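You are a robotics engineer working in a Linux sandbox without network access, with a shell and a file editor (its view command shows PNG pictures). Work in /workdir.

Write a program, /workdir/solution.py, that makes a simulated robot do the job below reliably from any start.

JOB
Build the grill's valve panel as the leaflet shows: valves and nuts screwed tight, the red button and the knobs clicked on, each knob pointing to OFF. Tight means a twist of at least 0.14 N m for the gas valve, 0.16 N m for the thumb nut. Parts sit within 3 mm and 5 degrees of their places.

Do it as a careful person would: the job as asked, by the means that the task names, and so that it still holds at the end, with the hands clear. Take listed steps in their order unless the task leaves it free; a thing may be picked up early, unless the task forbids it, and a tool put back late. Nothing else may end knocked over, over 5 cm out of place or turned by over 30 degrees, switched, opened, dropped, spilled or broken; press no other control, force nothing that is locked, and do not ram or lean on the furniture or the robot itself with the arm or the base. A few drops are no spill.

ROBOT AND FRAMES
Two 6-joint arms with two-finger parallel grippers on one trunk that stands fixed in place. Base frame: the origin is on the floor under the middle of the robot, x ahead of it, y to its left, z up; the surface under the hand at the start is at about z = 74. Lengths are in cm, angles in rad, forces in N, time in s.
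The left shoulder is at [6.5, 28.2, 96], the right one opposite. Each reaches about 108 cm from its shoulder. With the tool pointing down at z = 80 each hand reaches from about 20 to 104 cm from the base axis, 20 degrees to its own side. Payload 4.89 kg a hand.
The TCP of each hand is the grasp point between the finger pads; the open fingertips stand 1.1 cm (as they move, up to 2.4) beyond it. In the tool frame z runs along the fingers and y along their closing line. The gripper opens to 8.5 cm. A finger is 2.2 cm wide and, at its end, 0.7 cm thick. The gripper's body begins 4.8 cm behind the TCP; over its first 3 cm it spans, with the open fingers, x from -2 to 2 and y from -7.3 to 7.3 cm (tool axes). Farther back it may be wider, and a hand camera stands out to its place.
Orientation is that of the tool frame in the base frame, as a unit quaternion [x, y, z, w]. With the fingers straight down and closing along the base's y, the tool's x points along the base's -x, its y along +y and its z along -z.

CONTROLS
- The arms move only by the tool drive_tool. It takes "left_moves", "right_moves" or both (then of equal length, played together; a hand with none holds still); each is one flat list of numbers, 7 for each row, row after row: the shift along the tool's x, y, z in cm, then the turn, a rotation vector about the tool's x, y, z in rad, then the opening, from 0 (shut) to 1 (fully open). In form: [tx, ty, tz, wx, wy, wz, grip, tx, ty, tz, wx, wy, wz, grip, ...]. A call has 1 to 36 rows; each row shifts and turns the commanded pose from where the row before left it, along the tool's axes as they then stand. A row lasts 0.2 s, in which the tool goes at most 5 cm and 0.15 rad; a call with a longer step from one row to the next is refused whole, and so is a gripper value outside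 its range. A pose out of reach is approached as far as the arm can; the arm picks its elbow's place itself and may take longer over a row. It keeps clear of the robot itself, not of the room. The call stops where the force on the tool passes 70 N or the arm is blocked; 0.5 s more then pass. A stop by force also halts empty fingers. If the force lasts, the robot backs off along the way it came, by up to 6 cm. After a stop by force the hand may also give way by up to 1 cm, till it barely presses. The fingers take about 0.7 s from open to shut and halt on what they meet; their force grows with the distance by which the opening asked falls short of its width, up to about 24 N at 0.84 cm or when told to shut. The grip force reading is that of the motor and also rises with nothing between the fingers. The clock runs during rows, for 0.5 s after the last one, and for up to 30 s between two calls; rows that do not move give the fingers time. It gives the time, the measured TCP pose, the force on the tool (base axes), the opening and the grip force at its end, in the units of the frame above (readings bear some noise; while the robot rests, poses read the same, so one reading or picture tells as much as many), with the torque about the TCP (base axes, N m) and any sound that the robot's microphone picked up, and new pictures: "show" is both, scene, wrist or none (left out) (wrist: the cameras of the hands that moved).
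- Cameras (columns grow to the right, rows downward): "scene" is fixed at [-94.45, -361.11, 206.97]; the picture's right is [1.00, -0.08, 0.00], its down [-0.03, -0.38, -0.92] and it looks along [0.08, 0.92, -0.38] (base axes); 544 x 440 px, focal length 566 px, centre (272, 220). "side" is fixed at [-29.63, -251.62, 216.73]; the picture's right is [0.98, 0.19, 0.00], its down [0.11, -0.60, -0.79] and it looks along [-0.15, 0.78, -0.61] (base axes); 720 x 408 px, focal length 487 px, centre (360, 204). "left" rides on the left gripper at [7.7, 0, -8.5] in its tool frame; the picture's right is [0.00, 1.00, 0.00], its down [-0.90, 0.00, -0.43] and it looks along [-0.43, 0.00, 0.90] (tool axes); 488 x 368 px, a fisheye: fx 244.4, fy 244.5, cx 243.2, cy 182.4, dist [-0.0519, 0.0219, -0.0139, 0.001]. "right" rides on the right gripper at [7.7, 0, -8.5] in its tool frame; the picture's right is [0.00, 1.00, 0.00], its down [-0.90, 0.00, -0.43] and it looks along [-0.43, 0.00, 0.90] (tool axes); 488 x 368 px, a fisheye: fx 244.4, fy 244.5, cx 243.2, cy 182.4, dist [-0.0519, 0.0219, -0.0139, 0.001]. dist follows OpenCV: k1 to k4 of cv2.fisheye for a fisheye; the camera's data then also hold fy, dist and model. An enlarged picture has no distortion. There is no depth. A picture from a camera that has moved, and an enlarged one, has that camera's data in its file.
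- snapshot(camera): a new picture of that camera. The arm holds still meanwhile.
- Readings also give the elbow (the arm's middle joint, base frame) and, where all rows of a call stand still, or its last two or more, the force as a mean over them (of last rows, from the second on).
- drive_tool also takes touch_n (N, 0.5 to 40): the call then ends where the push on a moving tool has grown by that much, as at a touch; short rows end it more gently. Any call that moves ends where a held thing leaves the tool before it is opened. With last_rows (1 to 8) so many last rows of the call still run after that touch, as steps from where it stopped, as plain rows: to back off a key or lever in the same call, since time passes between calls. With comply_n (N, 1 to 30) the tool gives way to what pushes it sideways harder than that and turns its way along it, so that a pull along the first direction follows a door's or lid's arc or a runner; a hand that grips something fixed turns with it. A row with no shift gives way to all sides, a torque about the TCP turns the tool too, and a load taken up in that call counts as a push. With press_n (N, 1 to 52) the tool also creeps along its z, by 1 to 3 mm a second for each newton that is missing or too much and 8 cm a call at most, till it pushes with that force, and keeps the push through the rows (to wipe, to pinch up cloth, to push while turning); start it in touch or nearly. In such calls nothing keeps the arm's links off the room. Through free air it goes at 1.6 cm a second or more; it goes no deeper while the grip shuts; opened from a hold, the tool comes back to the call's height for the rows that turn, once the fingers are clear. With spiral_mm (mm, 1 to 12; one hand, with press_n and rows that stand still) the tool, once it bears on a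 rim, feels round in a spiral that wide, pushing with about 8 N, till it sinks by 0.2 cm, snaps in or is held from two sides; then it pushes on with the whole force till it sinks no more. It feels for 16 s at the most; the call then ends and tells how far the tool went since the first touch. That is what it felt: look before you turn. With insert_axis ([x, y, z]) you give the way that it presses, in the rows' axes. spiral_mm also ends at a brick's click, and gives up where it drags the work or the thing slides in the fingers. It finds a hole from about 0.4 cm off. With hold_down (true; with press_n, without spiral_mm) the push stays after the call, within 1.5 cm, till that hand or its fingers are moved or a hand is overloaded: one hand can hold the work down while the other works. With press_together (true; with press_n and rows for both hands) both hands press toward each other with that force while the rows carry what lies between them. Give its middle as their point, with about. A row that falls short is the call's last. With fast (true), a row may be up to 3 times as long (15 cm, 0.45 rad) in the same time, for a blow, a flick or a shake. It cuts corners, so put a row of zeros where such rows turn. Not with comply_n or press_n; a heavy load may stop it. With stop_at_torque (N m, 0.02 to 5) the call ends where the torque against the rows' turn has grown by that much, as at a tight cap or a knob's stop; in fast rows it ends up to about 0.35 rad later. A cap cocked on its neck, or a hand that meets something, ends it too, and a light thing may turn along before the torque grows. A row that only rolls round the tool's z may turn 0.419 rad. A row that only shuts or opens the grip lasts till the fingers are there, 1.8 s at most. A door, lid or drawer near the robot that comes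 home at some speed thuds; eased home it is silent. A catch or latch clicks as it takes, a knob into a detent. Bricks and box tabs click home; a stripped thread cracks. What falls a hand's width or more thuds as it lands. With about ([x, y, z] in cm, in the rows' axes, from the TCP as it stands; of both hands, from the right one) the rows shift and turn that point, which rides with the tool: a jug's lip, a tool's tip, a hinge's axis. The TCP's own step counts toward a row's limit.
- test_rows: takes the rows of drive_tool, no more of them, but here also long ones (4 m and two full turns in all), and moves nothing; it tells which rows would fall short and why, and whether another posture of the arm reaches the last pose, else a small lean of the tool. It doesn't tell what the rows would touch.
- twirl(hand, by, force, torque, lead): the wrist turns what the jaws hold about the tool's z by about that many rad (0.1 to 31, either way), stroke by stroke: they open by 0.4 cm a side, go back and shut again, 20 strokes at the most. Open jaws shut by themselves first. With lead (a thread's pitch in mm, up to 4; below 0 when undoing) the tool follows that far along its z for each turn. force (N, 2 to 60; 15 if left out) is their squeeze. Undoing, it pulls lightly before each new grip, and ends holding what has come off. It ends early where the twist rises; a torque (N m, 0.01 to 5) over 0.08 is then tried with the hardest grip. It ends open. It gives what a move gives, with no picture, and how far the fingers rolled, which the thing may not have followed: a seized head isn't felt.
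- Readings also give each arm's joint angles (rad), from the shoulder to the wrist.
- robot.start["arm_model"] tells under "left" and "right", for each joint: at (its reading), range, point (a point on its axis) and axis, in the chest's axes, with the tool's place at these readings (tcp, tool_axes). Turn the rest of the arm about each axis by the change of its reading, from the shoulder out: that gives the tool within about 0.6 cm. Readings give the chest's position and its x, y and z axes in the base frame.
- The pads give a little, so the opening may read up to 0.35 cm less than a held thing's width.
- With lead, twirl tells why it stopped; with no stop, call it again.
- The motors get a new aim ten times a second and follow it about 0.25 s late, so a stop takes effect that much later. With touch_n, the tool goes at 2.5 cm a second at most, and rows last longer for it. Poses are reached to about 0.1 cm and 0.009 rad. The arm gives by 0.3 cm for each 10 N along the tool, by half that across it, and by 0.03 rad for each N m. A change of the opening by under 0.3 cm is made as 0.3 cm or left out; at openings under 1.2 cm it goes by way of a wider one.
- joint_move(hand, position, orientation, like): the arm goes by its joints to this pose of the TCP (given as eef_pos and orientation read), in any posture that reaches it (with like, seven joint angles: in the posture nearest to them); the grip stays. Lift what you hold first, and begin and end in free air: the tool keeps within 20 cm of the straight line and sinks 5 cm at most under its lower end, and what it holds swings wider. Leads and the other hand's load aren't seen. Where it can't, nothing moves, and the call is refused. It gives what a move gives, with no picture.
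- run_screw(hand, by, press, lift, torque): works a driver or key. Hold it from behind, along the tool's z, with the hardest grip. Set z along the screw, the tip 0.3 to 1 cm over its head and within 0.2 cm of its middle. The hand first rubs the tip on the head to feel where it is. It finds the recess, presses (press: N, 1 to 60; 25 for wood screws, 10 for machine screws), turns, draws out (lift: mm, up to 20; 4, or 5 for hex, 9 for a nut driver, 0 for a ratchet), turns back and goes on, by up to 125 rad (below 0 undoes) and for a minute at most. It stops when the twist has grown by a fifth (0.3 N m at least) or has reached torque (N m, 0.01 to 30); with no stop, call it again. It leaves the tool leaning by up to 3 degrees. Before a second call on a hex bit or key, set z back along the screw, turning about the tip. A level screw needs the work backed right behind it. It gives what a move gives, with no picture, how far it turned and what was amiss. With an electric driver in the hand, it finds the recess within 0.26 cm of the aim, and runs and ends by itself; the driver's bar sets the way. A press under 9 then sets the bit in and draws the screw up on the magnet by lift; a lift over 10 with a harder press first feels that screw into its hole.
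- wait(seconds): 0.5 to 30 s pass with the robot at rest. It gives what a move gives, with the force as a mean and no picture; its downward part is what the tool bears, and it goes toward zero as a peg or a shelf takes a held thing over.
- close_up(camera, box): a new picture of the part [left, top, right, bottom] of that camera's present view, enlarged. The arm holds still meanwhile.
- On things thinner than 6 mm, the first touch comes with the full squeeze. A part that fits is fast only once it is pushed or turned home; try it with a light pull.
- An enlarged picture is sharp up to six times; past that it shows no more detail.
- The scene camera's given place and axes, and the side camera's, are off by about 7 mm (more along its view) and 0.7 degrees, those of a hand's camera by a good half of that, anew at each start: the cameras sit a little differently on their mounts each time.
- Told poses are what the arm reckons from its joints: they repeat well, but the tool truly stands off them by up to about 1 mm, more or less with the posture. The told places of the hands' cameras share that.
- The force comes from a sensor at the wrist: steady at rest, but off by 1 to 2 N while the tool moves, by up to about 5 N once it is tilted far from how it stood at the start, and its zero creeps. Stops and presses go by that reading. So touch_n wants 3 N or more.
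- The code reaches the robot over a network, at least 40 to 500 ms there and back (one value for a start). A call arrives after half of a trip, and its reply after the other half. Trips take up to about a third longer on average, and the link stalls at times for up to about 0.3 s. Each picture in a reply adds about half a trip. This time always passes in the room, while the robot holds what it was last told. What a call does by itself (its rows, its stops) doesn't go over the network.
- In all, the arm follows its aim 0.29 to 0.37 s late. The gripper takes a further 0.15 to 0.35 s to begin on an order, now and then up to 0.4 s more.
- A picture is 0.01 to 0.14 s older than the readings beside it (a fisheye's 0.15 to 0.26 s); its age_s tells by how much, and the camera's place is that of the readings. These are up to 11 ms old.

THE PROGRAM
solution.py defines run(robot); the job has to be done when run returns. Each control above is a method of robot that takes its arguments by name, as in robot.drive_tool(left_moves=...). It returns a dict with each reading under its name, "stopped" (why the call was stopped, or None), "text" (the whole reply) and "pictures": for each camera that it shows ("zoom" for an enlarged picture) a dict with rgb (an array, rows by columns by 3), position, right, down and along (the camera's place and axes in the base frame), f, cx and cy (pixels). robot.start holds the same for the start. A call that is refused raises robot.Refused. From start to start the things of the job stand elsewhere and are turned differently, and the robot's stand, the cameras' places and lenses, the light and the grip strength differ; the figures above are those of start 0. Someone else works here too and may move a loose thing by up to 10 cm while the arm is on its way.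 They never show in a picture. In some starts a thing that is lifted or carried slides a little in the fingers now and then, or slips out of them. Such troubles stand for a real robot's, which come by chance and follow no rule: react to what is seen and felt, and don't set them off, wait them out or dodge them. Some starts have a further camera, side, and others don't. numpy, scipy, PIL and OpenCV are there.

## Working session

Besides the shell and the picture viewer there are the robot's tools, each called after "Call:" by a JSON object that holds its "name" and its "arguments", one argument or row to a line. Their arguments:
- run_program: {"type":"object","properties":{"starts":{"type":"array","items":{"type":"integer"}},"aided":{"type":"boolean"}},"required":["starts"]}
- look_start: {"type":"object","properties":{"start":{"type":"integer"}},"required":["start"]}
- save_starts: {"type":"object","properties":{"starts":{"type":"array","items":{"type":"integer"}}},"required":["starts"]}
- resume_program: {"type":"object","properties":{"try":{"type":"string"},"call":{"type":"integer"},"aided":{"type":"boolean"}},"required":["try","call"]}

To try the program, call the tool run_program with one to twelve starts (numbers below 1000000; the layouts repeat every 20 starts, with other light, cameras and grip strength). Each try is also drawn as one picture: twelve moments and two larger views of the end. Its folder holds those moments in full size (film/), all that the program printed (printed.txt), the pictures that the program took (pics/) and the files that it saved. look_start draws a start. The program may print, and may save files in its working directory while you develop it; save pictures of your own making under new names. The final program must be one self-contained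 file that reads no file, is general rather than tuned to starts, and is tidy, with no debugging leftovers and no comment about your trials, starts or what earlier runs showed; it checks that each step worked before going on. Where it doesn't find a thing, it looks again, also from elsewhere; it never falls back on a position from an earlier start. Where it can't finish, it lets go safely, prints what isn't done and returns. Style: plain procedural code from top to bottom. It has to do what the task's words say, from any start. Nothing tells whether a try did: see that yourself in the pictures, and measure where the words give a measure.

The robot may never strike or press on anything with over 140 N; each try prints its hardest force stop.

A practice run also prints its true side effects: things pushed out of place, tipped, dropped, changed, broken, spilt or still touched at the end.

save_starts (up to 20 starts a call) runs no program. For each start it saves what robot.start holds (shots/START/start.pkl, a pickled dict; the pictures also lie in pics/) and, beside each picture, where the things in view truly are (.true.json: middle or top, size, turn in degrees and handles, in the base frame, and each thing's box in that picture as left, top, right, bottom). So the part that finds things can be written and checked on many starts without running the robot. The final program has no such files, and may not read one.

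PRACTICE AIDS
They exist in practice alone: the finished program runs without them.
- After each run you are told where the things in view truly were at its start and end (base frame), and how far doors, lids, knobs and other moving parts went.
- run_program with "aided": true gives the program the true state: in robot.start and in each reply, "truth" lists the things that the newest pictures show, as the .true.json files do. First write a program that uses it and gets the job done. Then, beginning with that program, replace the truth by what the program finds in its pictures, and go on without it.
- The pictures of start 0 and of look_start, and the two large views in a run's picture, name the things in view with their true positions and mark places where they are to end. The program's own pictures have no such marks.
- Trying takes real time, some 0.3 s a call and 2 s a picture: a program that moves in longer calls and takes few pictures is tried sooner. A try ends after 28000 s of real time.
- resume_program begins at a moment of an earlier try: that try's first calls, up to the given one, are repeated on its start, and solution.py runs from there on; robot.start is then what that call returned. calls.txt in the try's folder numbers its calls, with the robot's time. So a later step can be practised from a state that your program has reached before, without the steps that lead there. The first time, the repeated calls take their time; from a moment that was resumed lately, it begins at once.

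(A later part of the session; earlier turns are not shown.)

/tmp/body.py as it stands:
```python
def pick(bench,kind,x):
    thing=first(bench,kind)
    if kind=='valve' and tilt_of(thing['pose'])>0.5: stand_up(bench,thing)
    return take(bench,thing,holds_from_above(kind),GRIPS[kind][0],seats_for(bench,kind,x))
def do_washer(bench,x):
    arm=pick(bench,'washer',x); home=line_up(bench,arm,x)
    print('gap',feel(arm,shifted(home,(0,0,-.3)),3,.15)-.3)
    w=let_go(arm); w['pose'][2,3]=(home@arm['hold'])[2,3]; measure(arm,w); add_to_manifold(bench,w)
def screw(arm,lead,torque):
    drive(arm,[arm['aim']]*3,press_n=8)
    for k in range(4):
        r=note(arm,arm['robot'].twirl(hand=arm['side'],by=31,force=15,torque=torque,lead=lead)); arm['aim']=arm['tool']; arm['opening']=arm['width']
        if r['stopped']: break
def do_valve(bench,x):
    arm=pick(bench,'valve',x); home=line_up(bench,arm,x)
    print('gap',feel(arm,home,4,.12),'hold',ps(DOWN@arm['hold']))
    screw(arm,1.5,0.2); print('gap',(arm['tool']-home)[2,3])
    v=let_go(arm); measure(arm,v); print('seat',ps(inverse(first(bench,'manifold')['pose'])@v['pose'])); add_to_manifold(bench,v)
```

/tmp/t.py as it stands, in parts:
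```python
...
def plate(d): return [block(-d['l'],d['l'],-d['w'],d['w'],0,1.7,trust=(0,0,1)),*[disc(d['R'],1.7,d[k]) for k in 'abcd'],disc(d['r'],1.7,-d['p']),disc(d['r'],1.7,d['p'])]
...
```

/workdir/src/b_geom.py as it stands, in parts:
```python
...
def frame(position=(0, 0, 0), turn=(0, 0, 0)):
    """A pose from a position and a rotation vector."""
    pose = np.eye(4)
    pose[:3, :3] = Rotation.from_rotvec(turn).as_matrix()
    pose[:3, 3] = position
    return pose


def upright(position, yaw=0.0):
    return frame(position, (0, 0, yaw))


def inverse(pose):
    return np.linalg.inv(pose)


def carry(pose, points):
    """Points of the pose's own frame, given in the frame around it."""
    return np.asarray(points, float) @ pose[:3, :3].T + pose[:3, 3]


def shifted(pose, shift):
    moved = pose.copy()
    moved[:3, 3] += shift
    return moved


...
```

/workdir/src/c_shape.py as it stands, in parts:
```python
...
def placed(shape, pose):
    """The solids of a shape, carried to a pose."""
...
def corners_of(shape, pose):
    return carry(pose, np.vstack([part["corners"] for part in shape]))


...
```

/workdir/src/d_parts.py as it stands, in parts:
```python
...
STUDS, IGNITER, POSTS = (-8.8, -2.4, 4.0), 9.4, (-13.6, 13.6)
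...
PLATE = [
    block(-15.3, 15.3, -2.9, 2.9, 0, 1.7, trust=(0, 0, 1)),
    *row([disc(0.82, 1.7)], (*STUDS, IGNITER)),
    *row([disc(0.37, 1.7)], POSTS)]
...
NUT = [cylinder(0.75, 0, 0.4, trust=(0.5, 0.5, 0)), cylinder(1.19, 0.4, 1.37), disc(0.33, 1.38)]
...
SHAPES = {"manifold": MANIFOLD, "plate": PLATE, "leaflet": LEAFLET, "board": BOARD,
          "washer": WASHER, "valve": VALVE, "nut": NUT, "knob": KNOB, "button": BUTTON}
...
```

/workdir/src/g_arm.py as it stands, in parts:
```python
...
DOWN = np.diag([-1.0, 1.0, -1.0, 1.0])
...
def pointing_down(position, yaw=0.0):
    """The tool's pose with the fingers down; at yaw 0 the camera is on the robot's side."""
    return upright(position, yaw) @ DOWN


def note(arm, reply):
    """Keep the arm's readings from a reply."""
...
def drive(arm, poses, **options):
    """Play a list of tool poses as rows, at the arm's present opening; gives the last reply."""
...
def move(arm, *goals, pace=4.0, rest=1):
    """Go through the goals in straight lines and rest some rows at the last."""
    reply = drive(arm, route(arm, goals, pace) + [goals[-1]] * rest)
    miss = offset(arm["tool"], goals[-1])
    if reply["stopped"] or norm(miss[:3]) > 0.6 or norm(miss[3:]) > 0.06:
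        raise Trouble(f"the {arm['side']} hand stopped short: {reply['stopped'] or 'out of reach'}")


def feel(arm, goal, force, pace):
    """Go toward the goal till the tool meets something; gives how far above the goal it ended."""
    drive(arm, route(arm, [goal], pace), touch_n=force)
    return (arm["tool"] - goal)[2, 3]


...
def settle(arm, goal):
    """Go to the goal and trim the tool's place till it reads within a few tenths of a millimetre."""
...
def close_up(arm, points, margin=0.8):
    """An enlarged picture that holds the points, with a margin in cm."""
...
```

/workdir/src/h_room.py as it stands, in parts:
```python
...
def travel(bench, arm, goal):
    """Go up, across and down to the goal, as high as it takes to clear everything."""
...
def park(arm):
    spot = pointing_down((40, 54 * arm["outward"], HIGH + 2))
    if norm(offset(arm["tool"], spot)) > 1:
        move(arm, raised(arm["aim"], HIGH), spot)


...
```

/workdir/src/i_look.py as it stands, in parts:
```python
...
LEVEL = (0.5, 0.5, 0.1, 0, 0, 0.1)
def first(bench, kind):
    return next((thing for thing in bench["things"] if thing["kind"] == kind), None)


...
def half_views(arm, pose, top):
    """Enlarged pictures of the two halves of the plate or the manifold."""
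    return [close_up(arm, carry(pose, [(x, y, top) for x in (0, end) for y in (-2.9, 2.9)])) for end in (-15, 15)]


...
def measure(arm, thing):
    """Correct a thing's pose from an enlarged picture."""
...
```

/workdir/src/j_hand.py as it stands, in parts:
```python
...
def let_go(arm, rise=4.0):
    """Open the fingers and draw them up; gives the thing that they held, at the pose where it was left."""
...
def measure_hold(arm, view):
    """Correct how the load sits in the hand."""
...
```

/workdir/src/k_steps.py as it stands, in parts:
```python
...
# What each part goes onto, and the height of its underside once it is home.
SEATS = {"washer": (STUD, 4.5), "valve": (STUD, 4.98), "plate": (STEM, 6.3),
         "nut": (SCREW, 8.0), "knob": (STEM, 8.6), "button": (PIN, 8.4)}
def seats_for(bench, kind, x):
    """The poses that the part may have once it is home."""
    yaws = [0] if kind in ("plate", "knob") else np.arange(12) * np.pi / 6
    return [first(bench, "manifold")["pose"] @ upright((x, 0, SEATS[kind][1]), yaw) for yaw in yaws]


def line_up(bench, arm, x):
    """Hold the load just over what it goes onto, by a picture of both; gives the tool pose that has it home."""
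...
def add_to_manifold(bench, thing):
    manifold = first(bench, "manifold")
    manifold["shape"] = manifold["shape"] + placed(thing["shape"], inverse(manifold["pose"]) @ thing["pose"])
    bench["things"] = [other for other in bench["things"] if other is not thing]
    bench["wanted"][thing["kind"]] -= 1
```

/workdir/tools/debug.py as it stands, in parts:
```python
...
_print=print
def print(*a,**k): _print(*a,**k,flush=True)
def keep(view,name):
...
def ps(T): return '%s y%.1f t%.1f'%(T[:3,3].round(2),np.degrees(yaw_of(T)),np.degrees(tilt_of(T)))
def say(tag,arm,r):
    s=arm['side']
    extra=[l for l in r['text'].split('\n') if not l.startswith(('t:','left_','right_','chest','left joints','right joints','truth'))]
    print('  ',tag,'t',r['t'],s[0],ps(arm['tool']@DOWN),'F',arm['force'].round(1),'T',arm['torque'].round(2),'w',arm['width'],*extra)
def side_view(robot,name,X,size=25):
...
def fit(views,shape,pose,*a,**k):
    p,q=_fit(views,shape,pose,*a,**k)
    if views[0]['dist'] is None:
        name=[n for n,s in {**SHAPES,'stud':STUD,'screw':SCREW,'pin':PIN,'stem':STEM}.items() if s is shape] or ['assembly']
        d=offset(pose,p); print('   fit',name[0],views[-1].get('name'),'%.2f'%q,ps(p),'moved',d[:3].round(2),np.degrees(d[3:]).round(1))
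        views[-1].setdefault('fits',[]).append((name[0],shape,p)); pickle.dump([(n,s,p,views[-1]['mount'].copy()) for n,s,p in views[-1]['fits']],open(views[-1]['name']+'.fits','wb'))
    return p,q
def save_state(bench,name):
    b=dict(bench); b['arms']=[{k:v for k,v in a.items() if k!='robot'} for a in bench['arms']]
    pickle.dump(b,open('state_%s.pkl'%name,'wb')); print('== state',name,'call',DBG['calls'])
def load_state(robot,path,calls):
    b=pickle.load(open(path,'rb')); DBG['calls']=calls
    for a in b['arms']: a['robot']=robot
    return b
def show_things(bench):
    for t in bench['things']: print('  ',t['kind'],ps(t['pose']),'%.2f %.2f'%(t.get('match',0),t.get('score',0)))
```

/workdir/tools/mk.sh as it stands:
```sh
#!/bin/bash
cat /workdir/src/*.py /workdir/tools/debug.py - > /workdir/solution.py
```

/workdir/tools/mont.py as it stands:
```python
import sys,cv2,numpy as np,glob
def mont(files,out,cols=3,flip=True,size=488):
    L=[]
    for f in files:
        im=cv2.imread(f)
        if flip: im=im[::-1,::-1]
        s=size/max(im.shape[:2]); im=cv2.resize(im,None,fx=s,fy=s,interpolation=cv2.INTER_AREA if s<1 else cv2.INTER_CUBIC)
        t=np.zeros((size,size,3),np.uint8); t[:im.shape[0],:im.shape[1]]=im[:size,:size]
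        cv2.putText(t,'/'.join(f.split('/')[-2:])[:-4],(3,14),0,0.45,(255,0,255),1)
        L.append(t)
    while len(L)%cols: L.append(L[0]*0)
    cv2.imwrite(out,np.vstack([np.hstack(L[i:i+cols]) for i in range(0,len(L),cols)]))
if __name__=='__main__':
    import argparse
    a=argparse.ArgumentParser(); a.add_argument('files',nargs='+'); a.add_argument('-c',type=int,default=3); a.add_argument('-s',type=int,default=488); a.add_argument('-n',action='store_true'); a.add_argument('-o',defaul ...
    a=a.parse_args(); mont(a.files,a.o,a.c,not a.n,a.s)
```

```bash
cd /workdir && grep -v "^   #" runs/012_start0/printed.txt | cut -c1-150 | head -90; grep -E "rolled" runs/012_start0/printed.txt | cut -c1-200
```

```text
   fit plate p010 0.85 [39.72 -5.31 73.46] y-86.7 t0.0 moved [-0.08 -0.19  0.02] [ 0.   0.  -0.2]
   fit plate p012 0.85 [39.26 -5.31 73.45] y-86.7 t0.0 moved [-0.55 -0.19  0.01] [ 0.   0.  -0.2]
   fit plate p014 0.85 [39.26 -5.3  73.45] y-86.8 t0.0 moved [-0.55 -0.17  0.01] [ 0.   0.  -0.2]
   fit plate p016 0.85 [39.26 -5.3  73.97] y-86.6 t0.0 moved [-0.55 -0.18  0.53] [ 0.  0. -0.]
cal 0.8524605638550744 [-0.01026, -0.10168, -0.53216, 0.0085, 0.00081, -0.00312]
   fit plate p018 0.84 [39.36 -4.91 73.95] y-86.5 t0.0 moved [ 0.11  0.39 -0.02] [0.  0.  0.1]
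   fit plate p020 0.83 [39.11 -5.11 73.94] y-86.5 t0.0 moved [-0.15  0.19 -0.02] [0.  0.  0.1]
   fit plate p022 0.83 [39.12 -5.1  73.94] y-86.5 t0.0 moved [-0.14  0.2  -0.03] [0.  0.  0.1]
   fit plate p024 0.84 [39.12 -5.11 73.9 ] y-86.7 t0.0 moved [-0.14  0.19 -0.07] [ 0.   0.  -0.1]
cal 0.8351463179574371 [-0.22573, -0.06187, -0.19547, 0.00983, -0.005, 0.00151]
   manifold [52.75 -5.64 73.94] y98.6 t0.0 0.72 0.71
   plate [39.16 -5.24 73.81] y-86.5 t0.0 0.83 0.89
   leaflet [73.73 -5.65 73.98] y95.5 t0.0 0.86 0.92
   board [53.9  16.01 73.87] y7.5 t0.0 0.82 0.94
   washer [53.95 16.06 75.89] y0.1 t0.0 0.79 0.93
   washer [48.15 15.23 75.87] y0.0 t0.0 0.78 0.92
   washer [59.74 16.89 75.92] y-0.0 t0.0 0.74 0.94
   valve [47.98 32.72 75.08] y-176.4 t90.0 0.80 0.76
   valve [35.14 21.91 75.2 ] y-27.8 t90.0 0.79 0.75
   valve [49.06 27.55 75.19] y-82.0 t90.0 0.78 0.67
   button [ 70.34 -37.02  74.  ] y0.4 t0.0 0.87 0.94
   knob [ 39.42 -27.05  73.95] y0.7 t0.0 0.87 0.83
   knob [ 57.35 -28.14  73.96] y-17.2 t0.0 0.86 0.82
   knob [ 49.89 -27.35  73.95] y2.6 t0.0 0.71 0.81
   nut [31.81 -6.29 73.91] y-0.4 t0.0 0.89 0.96
   nut [ 62.55 -25.57  73.99] y-0.9 t0.0 0.87 0.92
== state cal call 43
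   fit washer p025 0.80 [53.89 16.06 75.95] y0.2 t0.0 moved [-0.06  0.    0.06] [0.  0.  0.2]
   fit washer p026 0.81 [ 54.83 -15.23  81.84] y-51.3 t2.8 moved [ 0.03  0.06 -0.05] [2.5 1.7 0. ]
   fit manifold p026 0.76 [52.7  -5.55 73.93] y98.6 t0.0 moved [-0.05  0.09 -0.  ] [ 0.  0. -0.]
   fit stud p026 0.80 [ 54.02 -14.25  73.93] y98.6 t0.0 moved [-0.  0.  0.] [ 0.  0. -0.]
gap 0.18248747410711702
   fit washer p027 0.79 [ 54.01 -14.21  78.51] y-50.9 t0.2 moved [-0.01  0.02  0.08] [ 0.  -0.   0.3]
   fit washer p028 0.80 [48.13 15.29 75.94] y0.3 t0.0 moved [-0.03  0.06  0.07] [0.  0.  0.2]
   fit washer p029 0.75 [54.28 -7.67 81.63] y8.1 t2.1 moved [ 0.1   0.14 -0.02] [-1.2  1.8 -0.1]
   fit assembly p029 0.75 [52.71 -5.53 73.99] y98.6 t0.0 moved [0.02 0.02 0.05] [0. 0. 0.]
   fit stud p029 0.78 [53.06 -7.91 73.99] y98.6 t0.0 moved [-0.01 -0.    0.  ] [ 0.  0. -0.]
gap 0.13117222571576975
   fit washer p030 0.75 [52.97 -7.97 78.52] y8.6 t0.3 moved [-0.09 -0.04  0.04] [0.  0.  0.3]
   fit washer p031 0.81 [59.62 16.8  75.98] y0.1 t0.0 moved [-0.12 -0.09  0.06] [0.  0.  0.1]
   fit washer p032 0.80 [53.25 -1.85 81.69] y-22.0 t2.7 moved [ 0.05  0.14 -0.05] [-0.3  3.2 -0.5]
   fit assembly p032 0.77 [52.7  -5.53 73.98] y98.6 t0.0 moved [-0.02 -0.   -0.01] [0. 0. 0.]
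   fit stud p032 0.83 [52.08 -1.57 73.98] y98.6 t0.0 moved [-0.01  0.01  0.  ] [ 0.  0. -0.]
gap 0.09174947032095987
   fit washer p033 0.76 [52.04 -1.54 78.51] y-22.0 t0.3 moved [-0.05  0.02  0.03] [-0.  0.  0.]
== state washers call 105
   fit valve p034 0.82 [48.13 32.58 75.3 ] y-177.1 t90.0 moved [ 0.14 -0.14  0.21] [ 0.   0.  -0.8]
   fit valve p035 0.88 [43.28 33.52 75.99] y150.1 t0.4 moved [ 0.08 -0.1  -0.04] [-0.1  0.2  0. ]
   fit valve p036 0.79 [43.01 33.81 73.96] y149.9 t0.2 moved [-0.2   0.18 -0.04] [ 0.  -0.  -0.1]
   fit valve p037 0.84 [ 54.86 -15.13  81.83] y98.7 t0.3 moved [ 0.01  0.07 -0.06] [ 0.5 -0.2 -0. ]
   fit assembly p037 0.77 [52.72 -5.55 73.9 ] y98.7 t0.0 moved [ 0.03 -0.02 -0.08] [0. 0. 0.]
   fit stud p037 0.83 [ 54.01 -14.23  73.9 ] y98.7 t0.0 moved [-0.04  0.03  0.  ] [0. 0. 0.]
gap 0.6121190149880817 hold [-0.05  0.06 -3.09] y150.1 t0.4
gap 0.20211901498808515
   fit valve p038 0.79 [ 53.96 -14.26  78.91] y101.4 t1.0 moved [-0.14  0.11 -0.18] [-0.  -0.  -0.7]
seat [-8.79  0.09  5.01] y2.8 t1.0
== state valve-8 call 145
   fit valve p039 0.83 [35.37 21.79 75.24] y-28.3 t90.0 moved [ 0.23 -0.13  0.04] [ 0.   0.  -0.5]
   fit valve p040 0.88 [38.58 19.16 75.91] y-179.9 t0.5 moved [ 0.18 -0.05 -0.09] [0.  0.2 0.1]
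   fit valve p041 0.80 [38.2  19.36 73.94] y179.5 t0.1 moved [-0.2   0.19 -0.06] [ 0.   0.  -0.1]
   fit valve p042 0.82 [54.19 -7.65 81.66] y158.9 t0.6 moved [ 0.    0.13 -0.04] [0.1 0.3 0.4]
   fit assembly p042 0.77 [52.76 -5.55 73.96] y98.6 t0.0 moved [0.03 0.   0.05] [ 0.   0.  -0.1]
   fit stud p042 0.77 [53.07 -7.96 73.96] y98.6 t0.0 moved [-0.04 -0.03  0.  ] [0. 0. 0.]
gap 0.5508423174539274 hold [ 0.04  0.11 -3.19] y150.1 t0.4
gap 0.2808423174539172
   fit valve p043 0.83 [53.01 -7.88 78.96] y39.9 t0.6 moved [-0.11  0.21 -0.26] [ 0.   0.  -0.8]
seat [-2.34  0.1   5.  ] y-58.7 t0.6
== state valve-2 call 185
   fit valve p044 0.82 [49.06 27.51 75.23] y-81.0 t90.0 moved [-0.   -0.04  0.04] [ 0.  -0.   0.9]
   fit valve p045 0.87 [50.31 24.17 76.05] y-90.0 t0.3 moved [-0.08  0.14  0.03] [-0.  -0.2  0. ]
   fit valve p046 0.80 [50.46 23.98 73.95] y-90.1 t0.1 moved [ 0.01 -0.03 -0.05] [-0.   0.  -0.2]
   fit valve p047 0.86 [53.23 -2.02 81.63] y-111.4 t0.4 moved [ 0.05  0.05 -0.06] [0.2 0.3 0.2]
   fit assembly p047 0.80 [52.72 -5.55 73.98] y98.3 t0.0 moved [-0.04  0.01  0.02] [ 0.   0.  -0.3]
   fit stud p047 0.84 [52.08 -1.57 73.98] y98.3 t0.0 moved [-0.06  0.02  0.  ] [ 0.  0. -0.]
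gap 0.7522650502679085 hold [ 0.02  0.08 -3.13] y-90.0 t0.4
gap 0.1122650502679079
   fit valve p048 0.81 [52.05 -1.58 78.93] y-108.8 t0.7 moved [-0.06  0.   -0.15] [-0.   0.  -0.5]
seat [4.03 0.08 4.94] y152.9 t0.7
== state valve4 call 227
   #141 t 389.0 l [ 54.06 -14.38  82.32] y168.6 t1.1 F [ 0.6 -0.3 -1.4] T [0.07 0.08 0.01] w 3.91 fingers rolled: 18.151 strokes: 7
   #142 t 435.8 l [ 54.14 -14.47  82.18] y-48.0 t1.0 F [ 0.1  0.1 -0.4] T [0.   0.   0.02] w 3.91 fingers rolled: 6.685 strokes: 5 stopped: the twist at the wrist rose to the torque asked for
   #181 t 592.5 l [53.08 -8.04 82.38] y168.8 t0.9 F [ 0.4 -0.1 -0.2] T [0.03 0.04 0.03] w 3.91 fingers rolled: 19.199 strokes: 7
   #182 t 629.2 l [53.08 -8.02 82.41] y-109.4 t0.8 F [ 0.5 -0.4 -1.4] T [0.06 0.06 0.03] w 4.0 fingers rolled: 5.341 strokes: 4 stopped: the twist at the wrist rose to the torque asked for
   #223 t 778.9 l [52.08 -1.68 82.33] y178.7 t0.6 F [ 1.5  0.1 -0.3] T [0.   0.21 0.03] w 3.91 fingers rolled: 18.5 strokes: 7
   #224 t 824.7 l [52.11 -1.64 82.21] y-18.3 t0.7 F [ 0.7 -1.  -0.7] T [0.16 0.1  0.02] w 3.91 fingers rolled: 6.301 strokes: 5 stopped: the twist at the wrist rose to the torque asked for
```

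```bash
cd /workdir && python3 - <<'EOF'
s=open('tools/debug.py').read()
s=s.replace('''def print(*a,**k): _print(*a,**k,flush=True)''','''LOG=[]
def log(*a):
    if not LOG: LOG.append(open('log.txt','w'))
    _print(*a,file=LOG[0],flush=True)
def print(*a): log(*a); _print(*a,flush=True)''')
s=s.replace("    print('  ',tag,'t'","    log('  ',tag,'t'").replace("print('   fit'","log('   fit'").replace("print('== state'","log('== state'").replace("bench['things']: print(","bench['things']: log(")
s=s.replace(",*extra)",",*[e.replace('the commanded pose now lies on the row\\'s line, as far along as the tool got','').replace('the force on the tool changed by as much as was asked','TOUCH') for e in extra])")
open('tools/debug.py','w').write(s)
EOF
cat >> /tmp/body.py <<'EOF'
def do_plate(bench):
    arm=pick(bench,'plate',0); plate=arm['load']; manifold=first(bench,'manifold')
    seat=seats_for(bench,'plate',0)[0]
    aside=seat[:3,1]*-9*np.sign(seat[0,1])
    travel(bench,arm,shifted(seat@inverse(arm['hold']),aside+(0,0,5)))
    held=measure_hold(arm,close_up(arm,carry(arm['tool'],[(x,y,0.5) for x in (-7,9) for y in (-3,3)])))
    views=half_views(arm,manifold['pose'],6.5)
    manifold['pose'],match=fit(views,manifold['shape'],manifold['pose'],LEVEL,0.4,placed(PLATE,held))
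    print('hold',ps(DOWN@arm['hold']),match)
    home=seats_for(bench,'plate',0)[0]@inverse(arm['hold'])
    move(arm,shifted(home,(0,0,5))); settle(arm,shifted(home,(0,0,2.2)))
    close_up(arm,carry(arm['tool'],[(x,y,0.5) for x in (-7,9) for y in (-3,3)]))
    print('gap',feel(arm,shifted(home,(0,0,-.6)),4,.12)-.6)
    close_up(arm,carry(arm['tool'],[(x,y,0.5) for x in (-7,9) for y in (-3,3)]))
    let_go(arm,6)
    views=half_views(arm,plate['pose'],1.7)
    plate['pose'],match=fit(views,PLATE,plate['pose'],(.3,.3,.3,.02,.02,.02),0.3)
    print('seat',ps(inverse(manifold['pose'])@plate['pose']),match); add_to_manifold(bench,plate)
EOF
(cat /tmp/body.py; cat <<'EOF'
def run(robot):
    bench=load_state(robot,'/workdir/runs/012_start0/state_valve4.pkl',227)
    do_plate(bench); save_state(bench,'plate')
    arm=bench['arms'][0]; M=first(bench,'manifold')['pose']
    for x in (-13.6,11.5):
      for yaw in (0,1.3,-1.3):
        c=carry(M,[x,0,9.]); move(arm,upright(c,yaw)@frame(turn=(0,0.3,0))@pointing_down((0,0,6.5)),rest=2)
        close_up(arm,carry(M,[[x-3,-2,8],[x+3,2,10]] if x>0 else [[x-1.5,-2,8],[x+6,2,10]]))
EOF
) | tools/mk.sh
```

```text
(no output)
```

Call:
{"name": "resume_program", "arguments": {
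  "try": "012_start0",
  "call": 227
}}

```text
start 0: the program crashed; ended at 896 s after 31 calls; force stops 0; side effects: none; picture: runs/013_start0/film.png
truly, at the start (base frame, cm): gas manifold middle [52.8, -5.6, 78.7], turned 99.0 degrees; sealing washer middle [48.2, 15.2, 76.2], turned -82.0 degrees; sealing washer middle [54.0, 16.0, 76.2], turned -82.0 degrees; sealing washer middle [59.7, 16.7, 76.2], turned -82.0 degrees; fascia plate middle [39.2, -5.2, 74.8], turned -87.0 degrees; gas valve middle [49.5, 25.0, 75.3], turned 99.0 degrees; gas valve middle [45.6, 32.5, 75.3], turned 3.0 degrees; gas valve middle [37.4, 20.7, 75.3], turned 151.0 degrees; thumb nut middle [62.5, -25.5, 74.7], turned 86.0 degrees; thumb nut middle [31.8, -6.3, 74.7], turned -76.0 degrees; control knob middle [57.3, -28.1, 75.2], turned -22.0 degrees; control knob middle [49.8, -27.2, 75.2], turned -180.0 degrees; control knob middle [39.4, -27.0, 75.2], turned 1.0 degrees; spark button middle [70.3, -37.0, 74.9], turned -9.0 degrees; leaflet middle [79.2, -5.2, 87.3], turned -85.0 degrees; peg board middle [54.0, 16.0, 75.3], turned -82.0 degrees
truly, at the end (base frame, cm): gas manifold middle [52.7, -5.6, 78.7], turned 98.0 degrees; sealing washer middle [53.0, -8.0, 78.8], turned -74.0 degrees; sealing washer middle [54.0, -14.3, 78.8], turned -133.0 degrees; sealing washer middle [52.1, -1.7, 78.8], turned -103.0 degrees; fascia plate middle [52.7, -5.6, 81.2], turned 98.0 degrees; gas valve middle [52.1, -1.7, 81.4], turned 71.0 degrees; gas valve middle [53.9, -14.4, 81.4], turned -79.0 degrees; gas valve middle [53.0, -8.0, 81.4], turned -20.0 degrees; thumb nut middle [62.5, -25.5, 74.7], turned 86.0 degrees; thumb nut middle [31.8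, -6.3, 74.7], turned -76.0 degrees; control knob middle [57.3, -28.1, 75.2], turned -22.0 degrees; control knob middle [49.8, -27.2, 75.2], turned -180.0 degrees; control knob middle [39.4, -27.0, 75.2], turned 1.0 degrees; spark button middle [70.3, -37.0, 74.9], turned -9.0 degrees; peg board middle [54.0, 16.0, 75.3], turned -82.0 degrees; leaflet middle [79.2, -5.2, 87.3], turned -85.0 degrees
hold [-0.09 -0.02 -2.3 ] y0.2 t0.1 0.7513010748858632
gap 0.04080305883808821
seat [ 0.07 -0.02  6.35] y0.1 t0.9 0.8183269803577342
Traceback (most recent call last):
  File "solution.py", line 1067, in run
    c=carry(M,[x,0,9.]); move(arm,upright(c,yaw)@frame(turn=(0,0.3,0))@pointing_down((0,0,6.5)),rest=2)
                         ~~~~^^^^^^^^^^^^^^^^^^^^^^^^^^^^^^^^^^^^^^^^^^^^^^^^^^^^^^^^^^^^^^^^^^^^^^^^^^
  File "solution.py", line 629, in move
    raise Trouble(f"the {arm['side']} hand stopped short: {reply['stopped'] or 'out of reach'}")
<run_path>.Trouble: the left hand stopped short: out of reach
```

```bash
cd /workdir && cut -c1-210 runs/013_start0/log.txt | tail -42; python3 tools/mont.py runs/013_start0/p0{03,04,05,06,07,08,09,10,11,12,13,14}.png -c 4 -s 400
```

```text
   #228 t 835.2 l [ 40.02  54.05 107.96] y-0.0 t0.3 F [ 0.5 -0.8  0.2] T [0.12 0.06 0.02] w 5.04
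   #229 t 840.7 r [39.14 -5.31 86.11] y-86.8 t0.3 F [-0.9 -1.  -0.2] T [ 0.1  -0.15 -0.02] w 8.49
   fit assembly p002 0.85 [39.24 -5.33 73.91] y-86.6 t0.0 moved [ 0.08 -0.09  0.1 ] [ 0.  0. -0.]
   #232 t 844.0 r [39.28 -5.4  86.11] y-86.8 t0.3 F [-0.9 -0.8  0.1] T [ 0.06 -0.16 -0.01] w 7.2
   #233 t 846.6 r [39.29 -5.39 79.21] y-86.8 t0.3 F [-0.7  0.   0.6] T [-0.06 -0.11 -0.01] w 7.2
   #234 t 848.1 r [39.29 -5.4  79.22] y-86.2 t0.3 F [-0.7 -0.5  0.3] T [ 0.03 -0.12 -0.03] w 7.2
   #235 t 849.5 r [39.17 -5.26 79.09] y-86.7 t0.2 F [-0.7 -0.5  0.4] T [ 0.02 -0.12 -0.01] w 7.2
   #236 t 850.8 r [39.29 -5.29 79.21] y-86.7 t0.3 F [-0.7 -0.5  0.2] T [ 0.04 -0.11  0.  ] w 7.2
   #237 t 852.1 r [39.27 -5.38 79.1 ] y-86.7 t0.3 F [-0.6 -0.1  0.5] T [-0.02 -0.11  0.  ] w 7.2
   #238 t 854.6 r [39.23 -5.33 76.23] y-86.7 t0.3 F [-0.8 -0.6  0.4] T [ 0.05 -0.11  0.  ] w 7.2
   #239 t 856.9 r [39.23 -5.33 76.23] y-86.7 t0.3 F [-1.5 -1.   3.9] T [-0.04 -0.16  0.09] w 5.8
   #240 t 858.9 r [39.2  -5.38 79.12] y-86.7 t0.3 F [-0.8 -0.6 -2.4] T [ 0.03 -0.15 -0.03] w 5.8
   #241 t 867.0 r [43.82 -6.89 87.6 ] y98.0 t0.4 F [-1.  -0.4 -1.4] T [ 0.03 -0.17 -0.01] w 5.8
   fit assembly p003 0.82 [43.86 -6.96 85.3 ] y98.2 t0.3 moved [ 0.05 -0.08  0.02] [ 0.2 -0.   0.1]
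   fit assembly p005 0.75 [52.81 -5.68 74.02] y98.0 t0.0 moved [ 0.1  -0.13  0.04] [ 0.   0.  -0.3]
hold [-0.09 -0.02 -2.3 ] y0.2 t0.1 0.7513010748858632
   #245 t 871.8 r [52.8  -5.64 87.58] y98.0 t0.4 F [-1.  -0.3 -1.8] T [-0.01 -0.17  0.01] w 5.8
   #246 t 873.6 r [52.76 -5.65 84.79] y98.0 t0.4 F [-0.9 -0.2 -1.2] T [-0.01 -0.15  0.  ] w 5.8
   #247 t 874.9 r [52.76 -5.63 84.86] y97.5 t0.2 F [-0.8 -0.6 -1.9] T [ 0.05 -0.13  0.  ] w 5.8
   #248 t 876.2 r [52.77 -5.52 84.78] y98.0 t0.3 F [-1.3 -0.4 -1.6] T [ 0.04 -0.21 -0.02] w 5.8
   #249 t 877.5 r [52.78 -5.65 84.84] y97.5 t0.4 F [-1.2 -0.8 -2. ] T [ 0.1  -0.2  -0.01] w 5.8
   #250 t 878.8 r [52.79 -5.54 84.83] y98.1 t0.5 F [-1.2 -0.6 -2.3] T [ 0.06 -0.2   0.  ] w 5.8
   #252 t 884.9 r [52.78 -5.55 82.66] y98.0 t0.1 F [-0.7 -0.7 -2.1] T [ 0.05 -0.09  0.03] w 5.8 stopped in row 21 (right hand): TOUCH; 
gap 0.04080305883808821
   #254 t 887.7 r [52.77 -5.54 82.64] y98.0 t0.1 F [-0.5 -0.6 -0.1] T [ 0.04 -0.1  -0.01] w 6.97
   #255 t 889.8 r [52.78 -5.56 88.59] y98.0 t0.1 F [-1.  -0.2 -0.6] T [-0.03 -0.16 -0.02] w 6.97
   fit plate p009 0.82 [52.82 -5.61 80.38] y98.1 t0.9 moved [-0.    0.02  0.01] [ 0.1 -0.8 -0.1]
seat [ 0.07 -0.02  6.35] y0.1 t0.9 0.8183269803577342
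== state plate call 257
   #258 t 895.9 l [52.07  2.05 95.38] y-1.1 t14.0 F [-10.2  46.1  20.3] T [-3.07 -0.58  0.34] w 4.55 left hand out of reach, approached as far as the arm can: row 16 (row 16: the arm would meet the other arm; s[ WARN:0@0.057] global loadsave.cpp:275 findDecoder imread_('runs/013_start0/p010.png'): can't open/read file: check file path/integrity
Traceback (most recent call last):
  File "/workdir/tools/mont.py", line 16, in <module>
    a=a.parse_args(); mont(a.files,a.o,a.c,not a.n,a.s)
                      ~~~~^^^^^^^^^^^^^^^^^^^^^^^^^^^^^
  File "/workdir/tools/mont.py", line 6, in mont
    if flip: im=im[::-1,::-1]
                ~~^^^^^^^^^^^
TypeError: 'NoneType' object is not subscriptable
```

View /workdir/view/a.png

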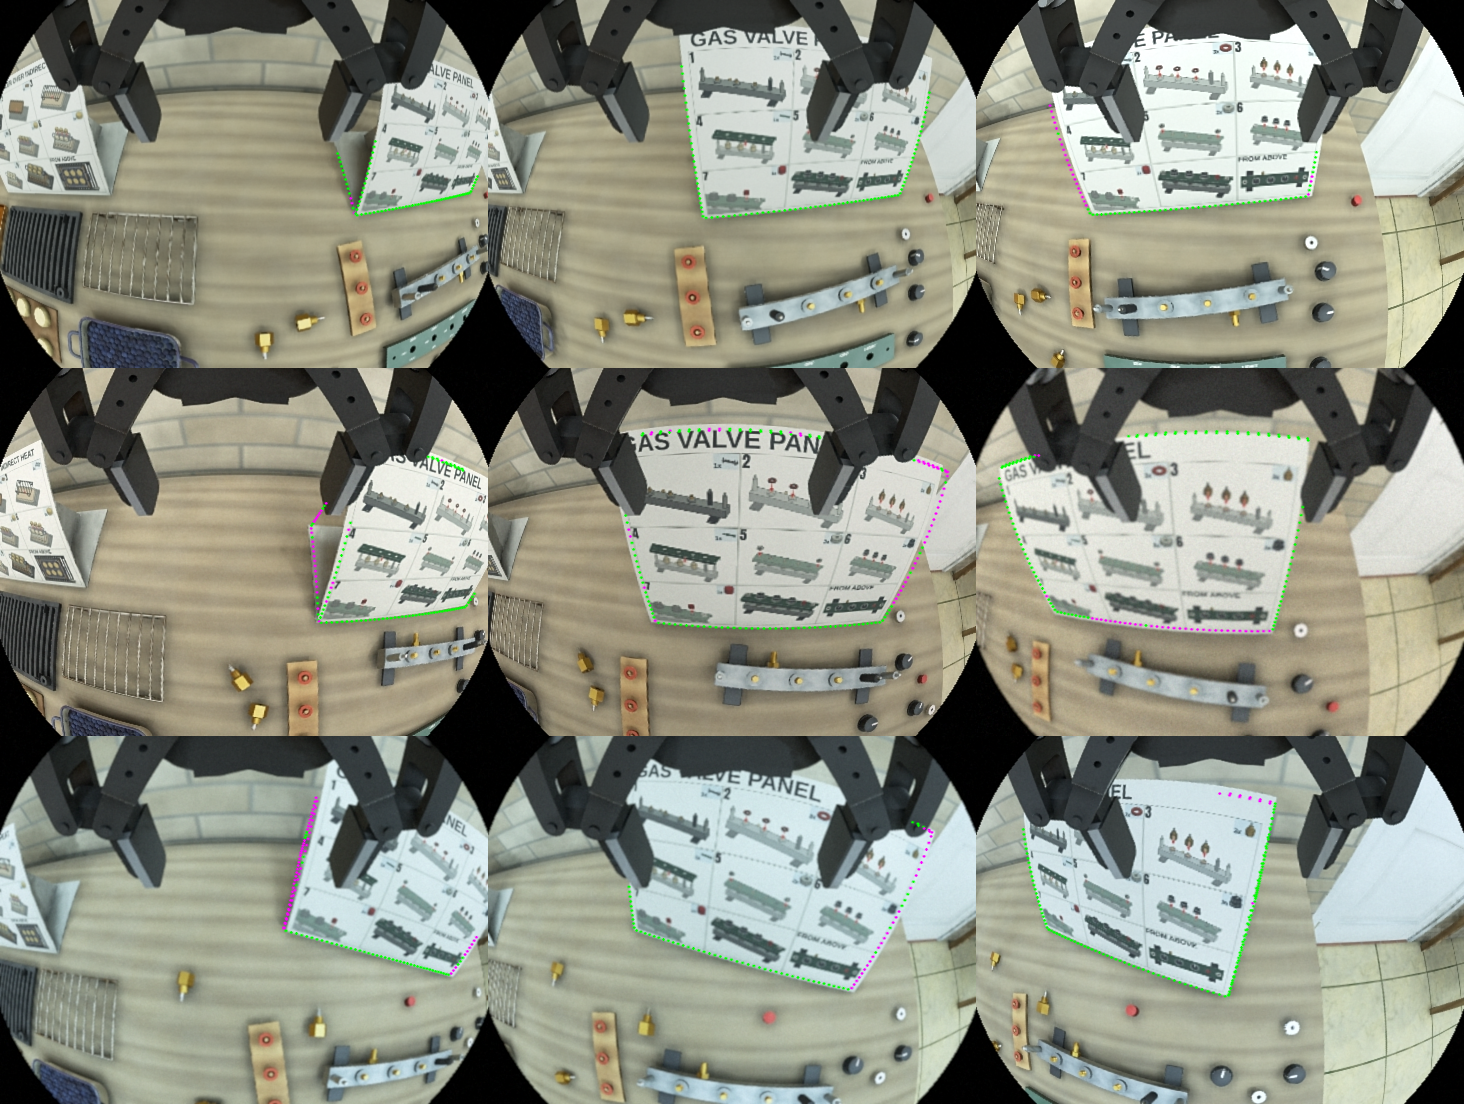

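```bash
cd /workdir && sed -i 's/"plate": (STEM, 6.3)/"plate": (STEM, 6.33)/' src/k_steps.py && cat >> /tmp/body.py <<'EOF'
def do_nut(bench,x):
    arm=pick(bench,'nut',x); home=line_up(bench,arm,x)
    print('gap',feel(arm,home,4,.12),'hold',ps(DOWN@arm['hold']))
    close_up(arm,corners_of(NUT,arm['tool']@arm['hold']),1.5)
    screw(arm,1.0,0.22); print('gap',(arm['tool']-home)[2,3])
    v=let_go(arm); measure(arm,v); print('seat',ps(inverse(first(bench,'manifold')['pose'])@v['pose'])); add_to_manifold(bench,v)
def do_push(bench,kind,x):
    arm=pick(bench,kind,x); home=line_up(bench,arm,x)
    print('gap',feel(arm,shifted(home,(0,0,-.5)),4,.12)-.5,'hold',ps(DOWN@arm['hold']))
    for f in (6,12,18,25):
        r=drive(arm,[arm['aim']]*6,press_n=f); print(f,(arm['tool']-home)[2,3],arm['force'],r.get('sound'),[k for k in r if not k.startswith(('left','right','chest'))])
    close_up(arm,corners_of(SHAPES[kind],arm['tool']@arm['hold']),1.5)
    move(arm,shifted(arm['aim'],(0,0,.25)))
    v=let_go(arm); measure(arm,v); print('seat',ps(inverse(first(bench,'manifold')['pose'])@v['pose'])); add_to_manifold(bench,v)
EOF
(cat /tmp/body.py; cat <<'EOF'
def run(robot):
    bench=load_state(robot,'/workdir/runs/012_start0/state_valve4.pkl',227)
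    do_plate(bench); save_state(bench,'plate')
    arm=bench['arms'][1]; M=first(bench,'manifold')['pose']
    for x in (-13.6,11.5):
      for yaw in (0,1.3,-1.3):
        c=carry(M,[x,0,9.]); move(arm,upright(c,yaw)@frame(turn=(0,0.3,0))@pointing_down((0,0,6.5)),rest=2)
        close_up(arm,carry(M,[[x-3,-2,8],[x+3,2,10]] if x>0 else [[x-1.5,-2,8],[x+6,2,10]]))
    move(arm,pointing_down([52,-5,92]))
    for s in [1]*6+[-1]*8+[0]*2:
        r=robot.drive_tool(right_moves=[0,.025*s,0,0,0,.002*s,arm['opening']/8.5]); note(arm,r); log('   step',s,arm['joints'])
    arm['aim']=arm['tool']
    for x in POSTS: do_nut(bench,x); save_state(bench,'nut%d'%x)
    for x in STUDS: do_push(bench,'knob',x); save_state(bench,'knob%d'%x)
    do_push(bench,'button',IGNITER)
    park(arm)
EOF
) | tools/mk.sh
```

```text
(no output)
```

Call:
{"name": "resume_program", "arguments": {
  "try": "012_start0",
  "call": 227
}}

```text
start 0: the program crashed; ended at 1430 s after 140 calls; force stops 0; side effects: none; picture: runs/014_start0/film.png
truly, at the start (base frame, cm): gas manifold middle [52.8, -5.6, 78.7], turned 99.0 degrees; sealing washer middle [48.2, 15.2, 76.2], turned -82.0 degrees; sealing washer middle [54.0, 16.0, 76.2], turned -82.0 degrees; sealing washer middle [59.7, 16.7, 76.2], turned -82.0 degrees; fascia plate middle [39.2, -5.2, 74.8], turned -87.0 degrees; gas valve middle [49.5, 25.0, 75.3], turned 99.0 degrees; gas valve middle [45.6, 32.5, 75.3], turned 3.0 degrees; gas valve middle [37.4, 20.7, 75.3], turned 151.0 degrees; thumb nut middle [62.5, -25.5, 74.7], turned 86.0 degrees; thumb nut middle [31.8, -6.3, 74.7], turned -76.0 degrees; control knob middle [57.3, -28.1, 75.2], turned -22.0 degrees; control knob middle [49.8, -27.2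, 75.2], turned -180.0 degrees; control knob middle [39.4, -27.0, 75.2], turned 1.0 degrees; spark button middle [70.3, -37.0, 74.9], turned -9.0 degrees; leaflet middle [79.2, -5.2, 87.3], turned -85.0 degrees; peg board middle [54.0, 16.0, 75.3], turned -82.0 degrees
truly, at the end (base frame, cm): gas manifold middle [52.7, -5.7, 78.7], turned 98.0 degrees; fascia plate middle [52.7, -5.7, 81.2], turned 98.0 degrees; gas valve middle [52.1, -1.7, 81.4], turned 71.0 degrees; gas valve middle [53.8, -14.4, 81.4], turned -79.0 degrees; gas valve middle [53.0, -8.1, 81.4], turned -20.0 degrees; thumb nut middle [54.5, -19.2, 82.8], turned 86.0 degrees; control knob middle [57.3, -28.1, 75.2], turned -22.0 degrees; control knob middle [49.8, -27.2, 75.2], turned -180.0 degrees; control knob middle [53.8, -14.4, 83.6], turned 98.0 degrees; spark button middle [70.3, -37.0, 74.9], turned -9.0 degrees; leaflet middle [79.2, -5.2, 87.3], turned -85.0 degrees; blueberry dish middle [41.0, 54.8, 76.6], turned -90.0 degrees; peg board middle [54.0, 16.0, 75.3], turned -82.0 degrees; wire trivet middle [60.0, 54.3, 75.5], turned -90.0 degrees; dough round middle [35.6, 77.9, 75.8], turned -44.0 degrees
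hold [-0.04 -0.04 -2.22] y0.2 t0.3 0.7450994645890983
gap 0.028381470188799107
seat [-0.03  0.02  6.33] y0.1 t0.2 0.815671438549304
gap 0.38690004388514865 hold [ 0.15 -0.02 -2.9 ] y-179.9 t1.2
gap 0.06690004388514126
seat [-13.61   0.09   7.94] y119.1 t1.1
gap 0.44107238305007 hold [ 0.14 -0.04 -2.87] y-0.0 t1.6
gap -0.11892761694993226
seat [13.67 -0.01  7.89] y-48.2 t2.1
gap 0.7688707120688605 hold [ 0.03 -0.04 -3.19] y-1.0 t1.1
6 0.2688707120688605 [-1.4  3.6  2.2] None ['stopped', 'text', 't', 'pictures']
12 -0.16112928793113213 [-4.   1.7 12.8] None ['stopped', 'text', 't', 'pictures']
18 -0.18112928793114236 [-4.8  1.2 17.2] None ['stopped', 'text', 't', 'pictures']
25 -0.2811292879311367 [-6.9  0.3 24.4] None ['stopped', 'text', 't', 'heard', 'pictures']
Traceback (most recent call last):
  File "solution.py", line 1088, in run
    for x in STUDS: do_push(bench,'knob',x); save_state(bench,'knob%d'%x)
                    ~~~~~~~^^^^^^^^^^^^^^^^
  File "solution.py", line 1074, in do_push
    v=let_go(arm); measure(arm,v); print('seat',ps(inverse(first(bench,'manifold')['pose'])@v['pose'])); add_to_manifold(bench,v)
  File "solution.py", line 879, in let_go
    move(arm, shifted(arm["aim"], (0, 0, rise)), pace=2, rest=2)
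    ~~~~^^^^^^^^^^^^^^^^^^^^^^^^^^^^^^^^^^^^^^^^^^^^^^^^^^^^^^^^
  File "solution.py", line 629, in move
    raise Trouble(f"the {arm['side']} hand stopped short: {reply['stopped'] or 'out of reach'}")
<run_path>.Trouble: the right hand stopped short: out of reach
```

```bash
cd /workdir && L=runs/014_start0/log.txt; grep -A1 -B1 "step" $L | grep -v "^--" | paste - - | awk '{print $6,$7,$8,$9}' | head -0; grep -B1 "step" $L | grep "#" | cut -c22-56 | tr '\n' ';'; echo; grep -E "fit|rolled|state" $L | tail -36 | cut -c1-200; tail -22 $L | cut -c1-260
```

```text
.99 -5.   92.05] y0.0 t0.3 F [-0.4 ;.99 -5.   92.05] y0.0 t0.3 F [-0.4 ;.99 -5.   92.05] y-0.5 t0.3 F [-1.1;.   -4.91 92.06] y-0.5 t0.3 F [-0.9;.   -4.91 92.05] y-0.5 t0.3 F [-0.9;.   -4.91 92.05] y-0.5 t0.3 F [-1. ;.   -4.91 92.06] y-0.5 t0.3 F [-0.8;.   -4.91 92.05] y-0.5 t0.3 F [-0.9;.99 -4.91 92.05] y-0.5 t0.3 F [-0.7;.97 -5.01 92.04] y-0.5 t0.3 F [-0.7;.97 -5.01 92.04] y-0.5 t0.3 F [-1. ;.97 -5.01 92.04] y0.0 t0.3 F [-0.9 ;.97 -5.   92.04] y0.0 t0.3 F [-0.8 ;.97 -5.   92.04] y0.0 t0.3 F [-1.2 ;.97 -5.   92.04] y0.0 t0.3 F [-0.9 ;.97 -5.   92.04] y0.0 t0.3 F [-1.  ;
   fit assembly p002 0.85 [39.25 -5.32 73.94] y-86.6 t0.0 moved [ 0.09 -0.08  0.13] [ 0.  0. -0.]
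   fit assembly p003 0.83 [43.83 -6.91 85.32] y98.3 t0.3 moved [ 0.02 -0.05 -0.  ] [ 0.2  0.3 -0. ]
   fit assembly p005 0.75 [52.81 -5.7  74.03] y98.0 t0.0 moved [ 0.09 -0.16  0.05] [ 0.   0.  -0.3]
   fit plate p009 0.82 [52.79 -5.74 80.36] y98.1 t0.2 moved [-0.02  0.01 -0.03] [ 0.1 -0.6 -0.1]
== state plate call 257
   fit assembly p016 0.79 [31.92 -6.32 73.86] y0.5 t0.0 moved [ 0.11 -0.02 -0.05] [0.  0.  0.8]
   fit assembly p017 0.77 [ 56.14 -19.03  84.8 ] y-171.9 t1.2 moved [ 0.22  0.03 -0.07] [ 0.3 -1.   0. ]
   fit assembly p017 0.75 [52.69 -5.74 74.1 ] y98.2 t0.0 moved [-0.11 -0.03  0.07] [0.  0.  0.2]
   fit screw p017 0.62 [ 54.68 -19.2   74.1 ] y98.2 t0.0 moved [0.06 0.01 0.  ] [ 0.  0. -0.]
   #308 t 1057.6 r [ 54.62 -19.19  85.24] y-141.5 t1.0 F [-0.9 -0.5  0.6] T [ 0.04 -0.13 -0.01] w 3.56 fingers rolled: 18.326 strokes: 7
   #309 t 1119.0 r [ 54.53 -19.2   85.07] y-141.6 t0.6 F [-0.9 -0.5  0. ] T [ 0.06 -0.16 -0.02] w 3.56 fingers rolled: 15.708 strokes: 6
   #310 t 1166.2 r [ 54.5  -19.23  85.07] y36.7 t0.7 F [-1.1 -0.3  0.6] T [ 0.05 -0.18 -0.04] w 3.56 fingers rolled: 4.992 strokes: 6 stopped: the twist at the wrist rose to the torque asked for
   fit assembly p019 0.80 [ 54.54 -19.22  82.05] y-142.8 t1.1 moved [-0.07 -0.09 -0.13] [-0.   0.   0.4]
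== state nut-13 call 313
   fit assembly p020 0.78 [ 62.61 -25.61  73.9 ] y0.2 t0.0 moved [ 0.05 -0.04 -0.08] [0.  0.  1.1]
   fit assembly p021 0.79 [52.07  7.92 84.89] y8.2 t1.6 moved [ 0.16  0.02 -0.06] [ 0.4 -1.4  0. ]
   fit assembly p021 0.66 [52.83 -5.78 74.12] y98.0 t0.0 moved [ 0.13 -0.04  0.02] [ 0.   0.  -0.2]
   fit screw p021 0.63 [50.98  7.71 74.12] y98.0 t0.0 moved [0.04 0.02 0.  ] [ 0.  0. -0.]
   #335 t 1273.9 r [50.95  7.78 85.14] y-112.0 t2.6 F [-0.8  0.  -0.4] T [ 0.   -0.14 -0.02] w 3.63 fingers rolled: 17.802 strokes: 7
   #336 t 1335.7 r [50.89  7.78 84.88] y-111.8 t2.8 F [-1.1 -0.3  0.5] T [ 0.04 -0.19 -0.02] w 3.56 fingers rolled: 15.708 strokes: 6
   #337 t 1371.0 r [50.95  7.69 84.87] y50.9 t2.8 F [-1.  -0.3  1.1] T [ 0.03 -0.18 -0.03] w 3.56 fingers rolled: 3.997 strokes: 4 stopped: the twist at the wrist rose to the torque asked for
   fit assembly p023 0.82 [50.95  7.76 82.01] y49.8 t2.1 moved [0.01 0.02 0.01] [ 0. -0. -1.]
== state nut13 call 340
   fit assembly p024 0.80 [ 39.43 -27.04  74.03] y1.5 t0.0 moved [0.01 0.01 0.08] [0.  0.  0.8]
   fit assembly p024 0.80 [ 39.42 -27.04  74.05] y1.6 t0.0 moved [-0.01  0.    0.02] [0.  0.  0.3]
   fit assembly p025 0.81 [ 53.94 -13.31  85.8 ] y96.8 t1.0 moved [ 0.08  0.05 -0.08] [ 1.1 -0.4 -1.2]
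   fit assembly p025 0.80 [52.76 -5.75 74.06] y97.7 t0.0 moved [-0.07  0.03 -0.07] [ 0.   0.  -0.3]
   fit stem p025 0.81 [ 53.88 -14.49  74.06] y97.7 t0.0 moved [-0.06 -0.02  0.  ] [0. 0. 0.]
   #352 t 1402.3 r [ 53.91 -13.34  88.99] y97.9 t0.2 F [-1.3 -0.5 -0.1] T [ 0.06 -0.2   0.  ] w 2.97
   fit assembly p025 0.81 [ 53.94 -13.31  85.8 ] y96.8 t1.0 moved [ 0.08  0.05 -0.08] [ 1.1 -0.4 -1.2]
   fit assembly p025 0.80 [52.76 -5.75 74.06] y97.7 t0.0 moved [-0.07  0.03 -0.07] [ 0.   0.  -0.3]
   fit stem p025 0.81 [ 53.88 -14.49  74.06] y97.7 t0.0 moved [-0.06 -0.02  0.  ] [0. 0. 0.]
   #354 t 1405.4 r [ 53.82 -14.45  87.43] y98.4 t1.2 F [-1.  -0.3  0.3] T [ 0.02 -0.17 -0.01] w 2.97
   #355 t 1406.8 r [ 53.94 -14.47  87.43] y99.0 t1.2 F [-1.3 -0.3  0.3] T [ 0.01 -0.21 -0.03] w 2.97
   #356 t 1408.1 r [ 53.82 -14.43  87.43] y99.0 t1.2 F [-0.7 -0.1  0.4] T [ 0.   -0.13 -0.03] w 2.97
   #357 t 1409.4 r [ 53.92 -14.47  87.42] y98.4 t1.2 F [-1.5 -0.3  0.1] T [ 0.04 -0.23 -0.04] w 2.97
   #358 t 1410.7 r [ 53.91 -14.47  87.41] y98.4 t1.2 F [-1.4 -0.2  0.3] T [ 0.02 -0.22 -0.05] w 2.97
   #359 t 1413.8 r [ 53.85 -14.44  86.61] y98.4 t1.0 F [-1.5  0.1  0. ] T [ 0.05 -0.24 -0.01] w 2.97 stopped in row 10 (right hand): TOUCH; 
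gap 0.7688707120688605 hold [ 0.03 -0.04 -3.19] y-1.0 t1.1
   #360 t 1416.0 r [ 53.86 -14.46  86.11] y98.5 t0.8 F [-1.4  3.6  2.2] T [ 0.03 -0.16 -0.01] w 2.97
6 0.2688707120688605 [-1.4  3.6  2.2] None ['stopped', 'text', 't', 'pictures']
   #361 t 1418.3 r [ 53.89 -14.46  85.68] y98.5 t0.8 F [-4.   1.7 12.8] T [ 0.13 -0.08 -0.01] w 2.97
12 -0.16112928793113213 [-4.   1.7 12.8] None ['stopped', 'text', 't', 'pictures']
   #362 t 1420.8 r [ 53.9  -14.46  85.66] y98.5 t0.9 F [-4.8  1.2 17.2] T [ 0.11 -0.02 -0.01] w 2.97
18 -0.18112928793114236 [-4.8  1.2 17.2] None ['stopped', 'text', 't', 'pictures']
   #363 t 1423.1 r [ 53.86 -14.44  85.56] y98.5 t0.7 F [-6.9  0.3 24.4] T [ 0.03 -0.08 -0.04] w 2.97 heard: snap
25 -0.2811292879311367 [-6.9  0.3 24.4] None ['stopped', 'text', 't', 'heard', 'pictures']
   #365 t 1425.5 r [ 53.85 -14.44  85.55] y98.5 t0.8 F [-4.9  1.5 17.5] T [ 0.   -0.03 -0.01] w 2.97
   #366 t 1427.9 r [ 53.85 -14.44  85.55] y98.4 t0.9 F [-0.7 -0.4  0.5] T [ 0.04 -0.12  0.  ] w 4.05
   #367 t 1430.0 r [ 53.84 -14.56  88.8 ] y98.4 t0.9 F [-0.8 -0.5  0.1] T [ 0.04 -0.15 -0.03] w 4.05
```

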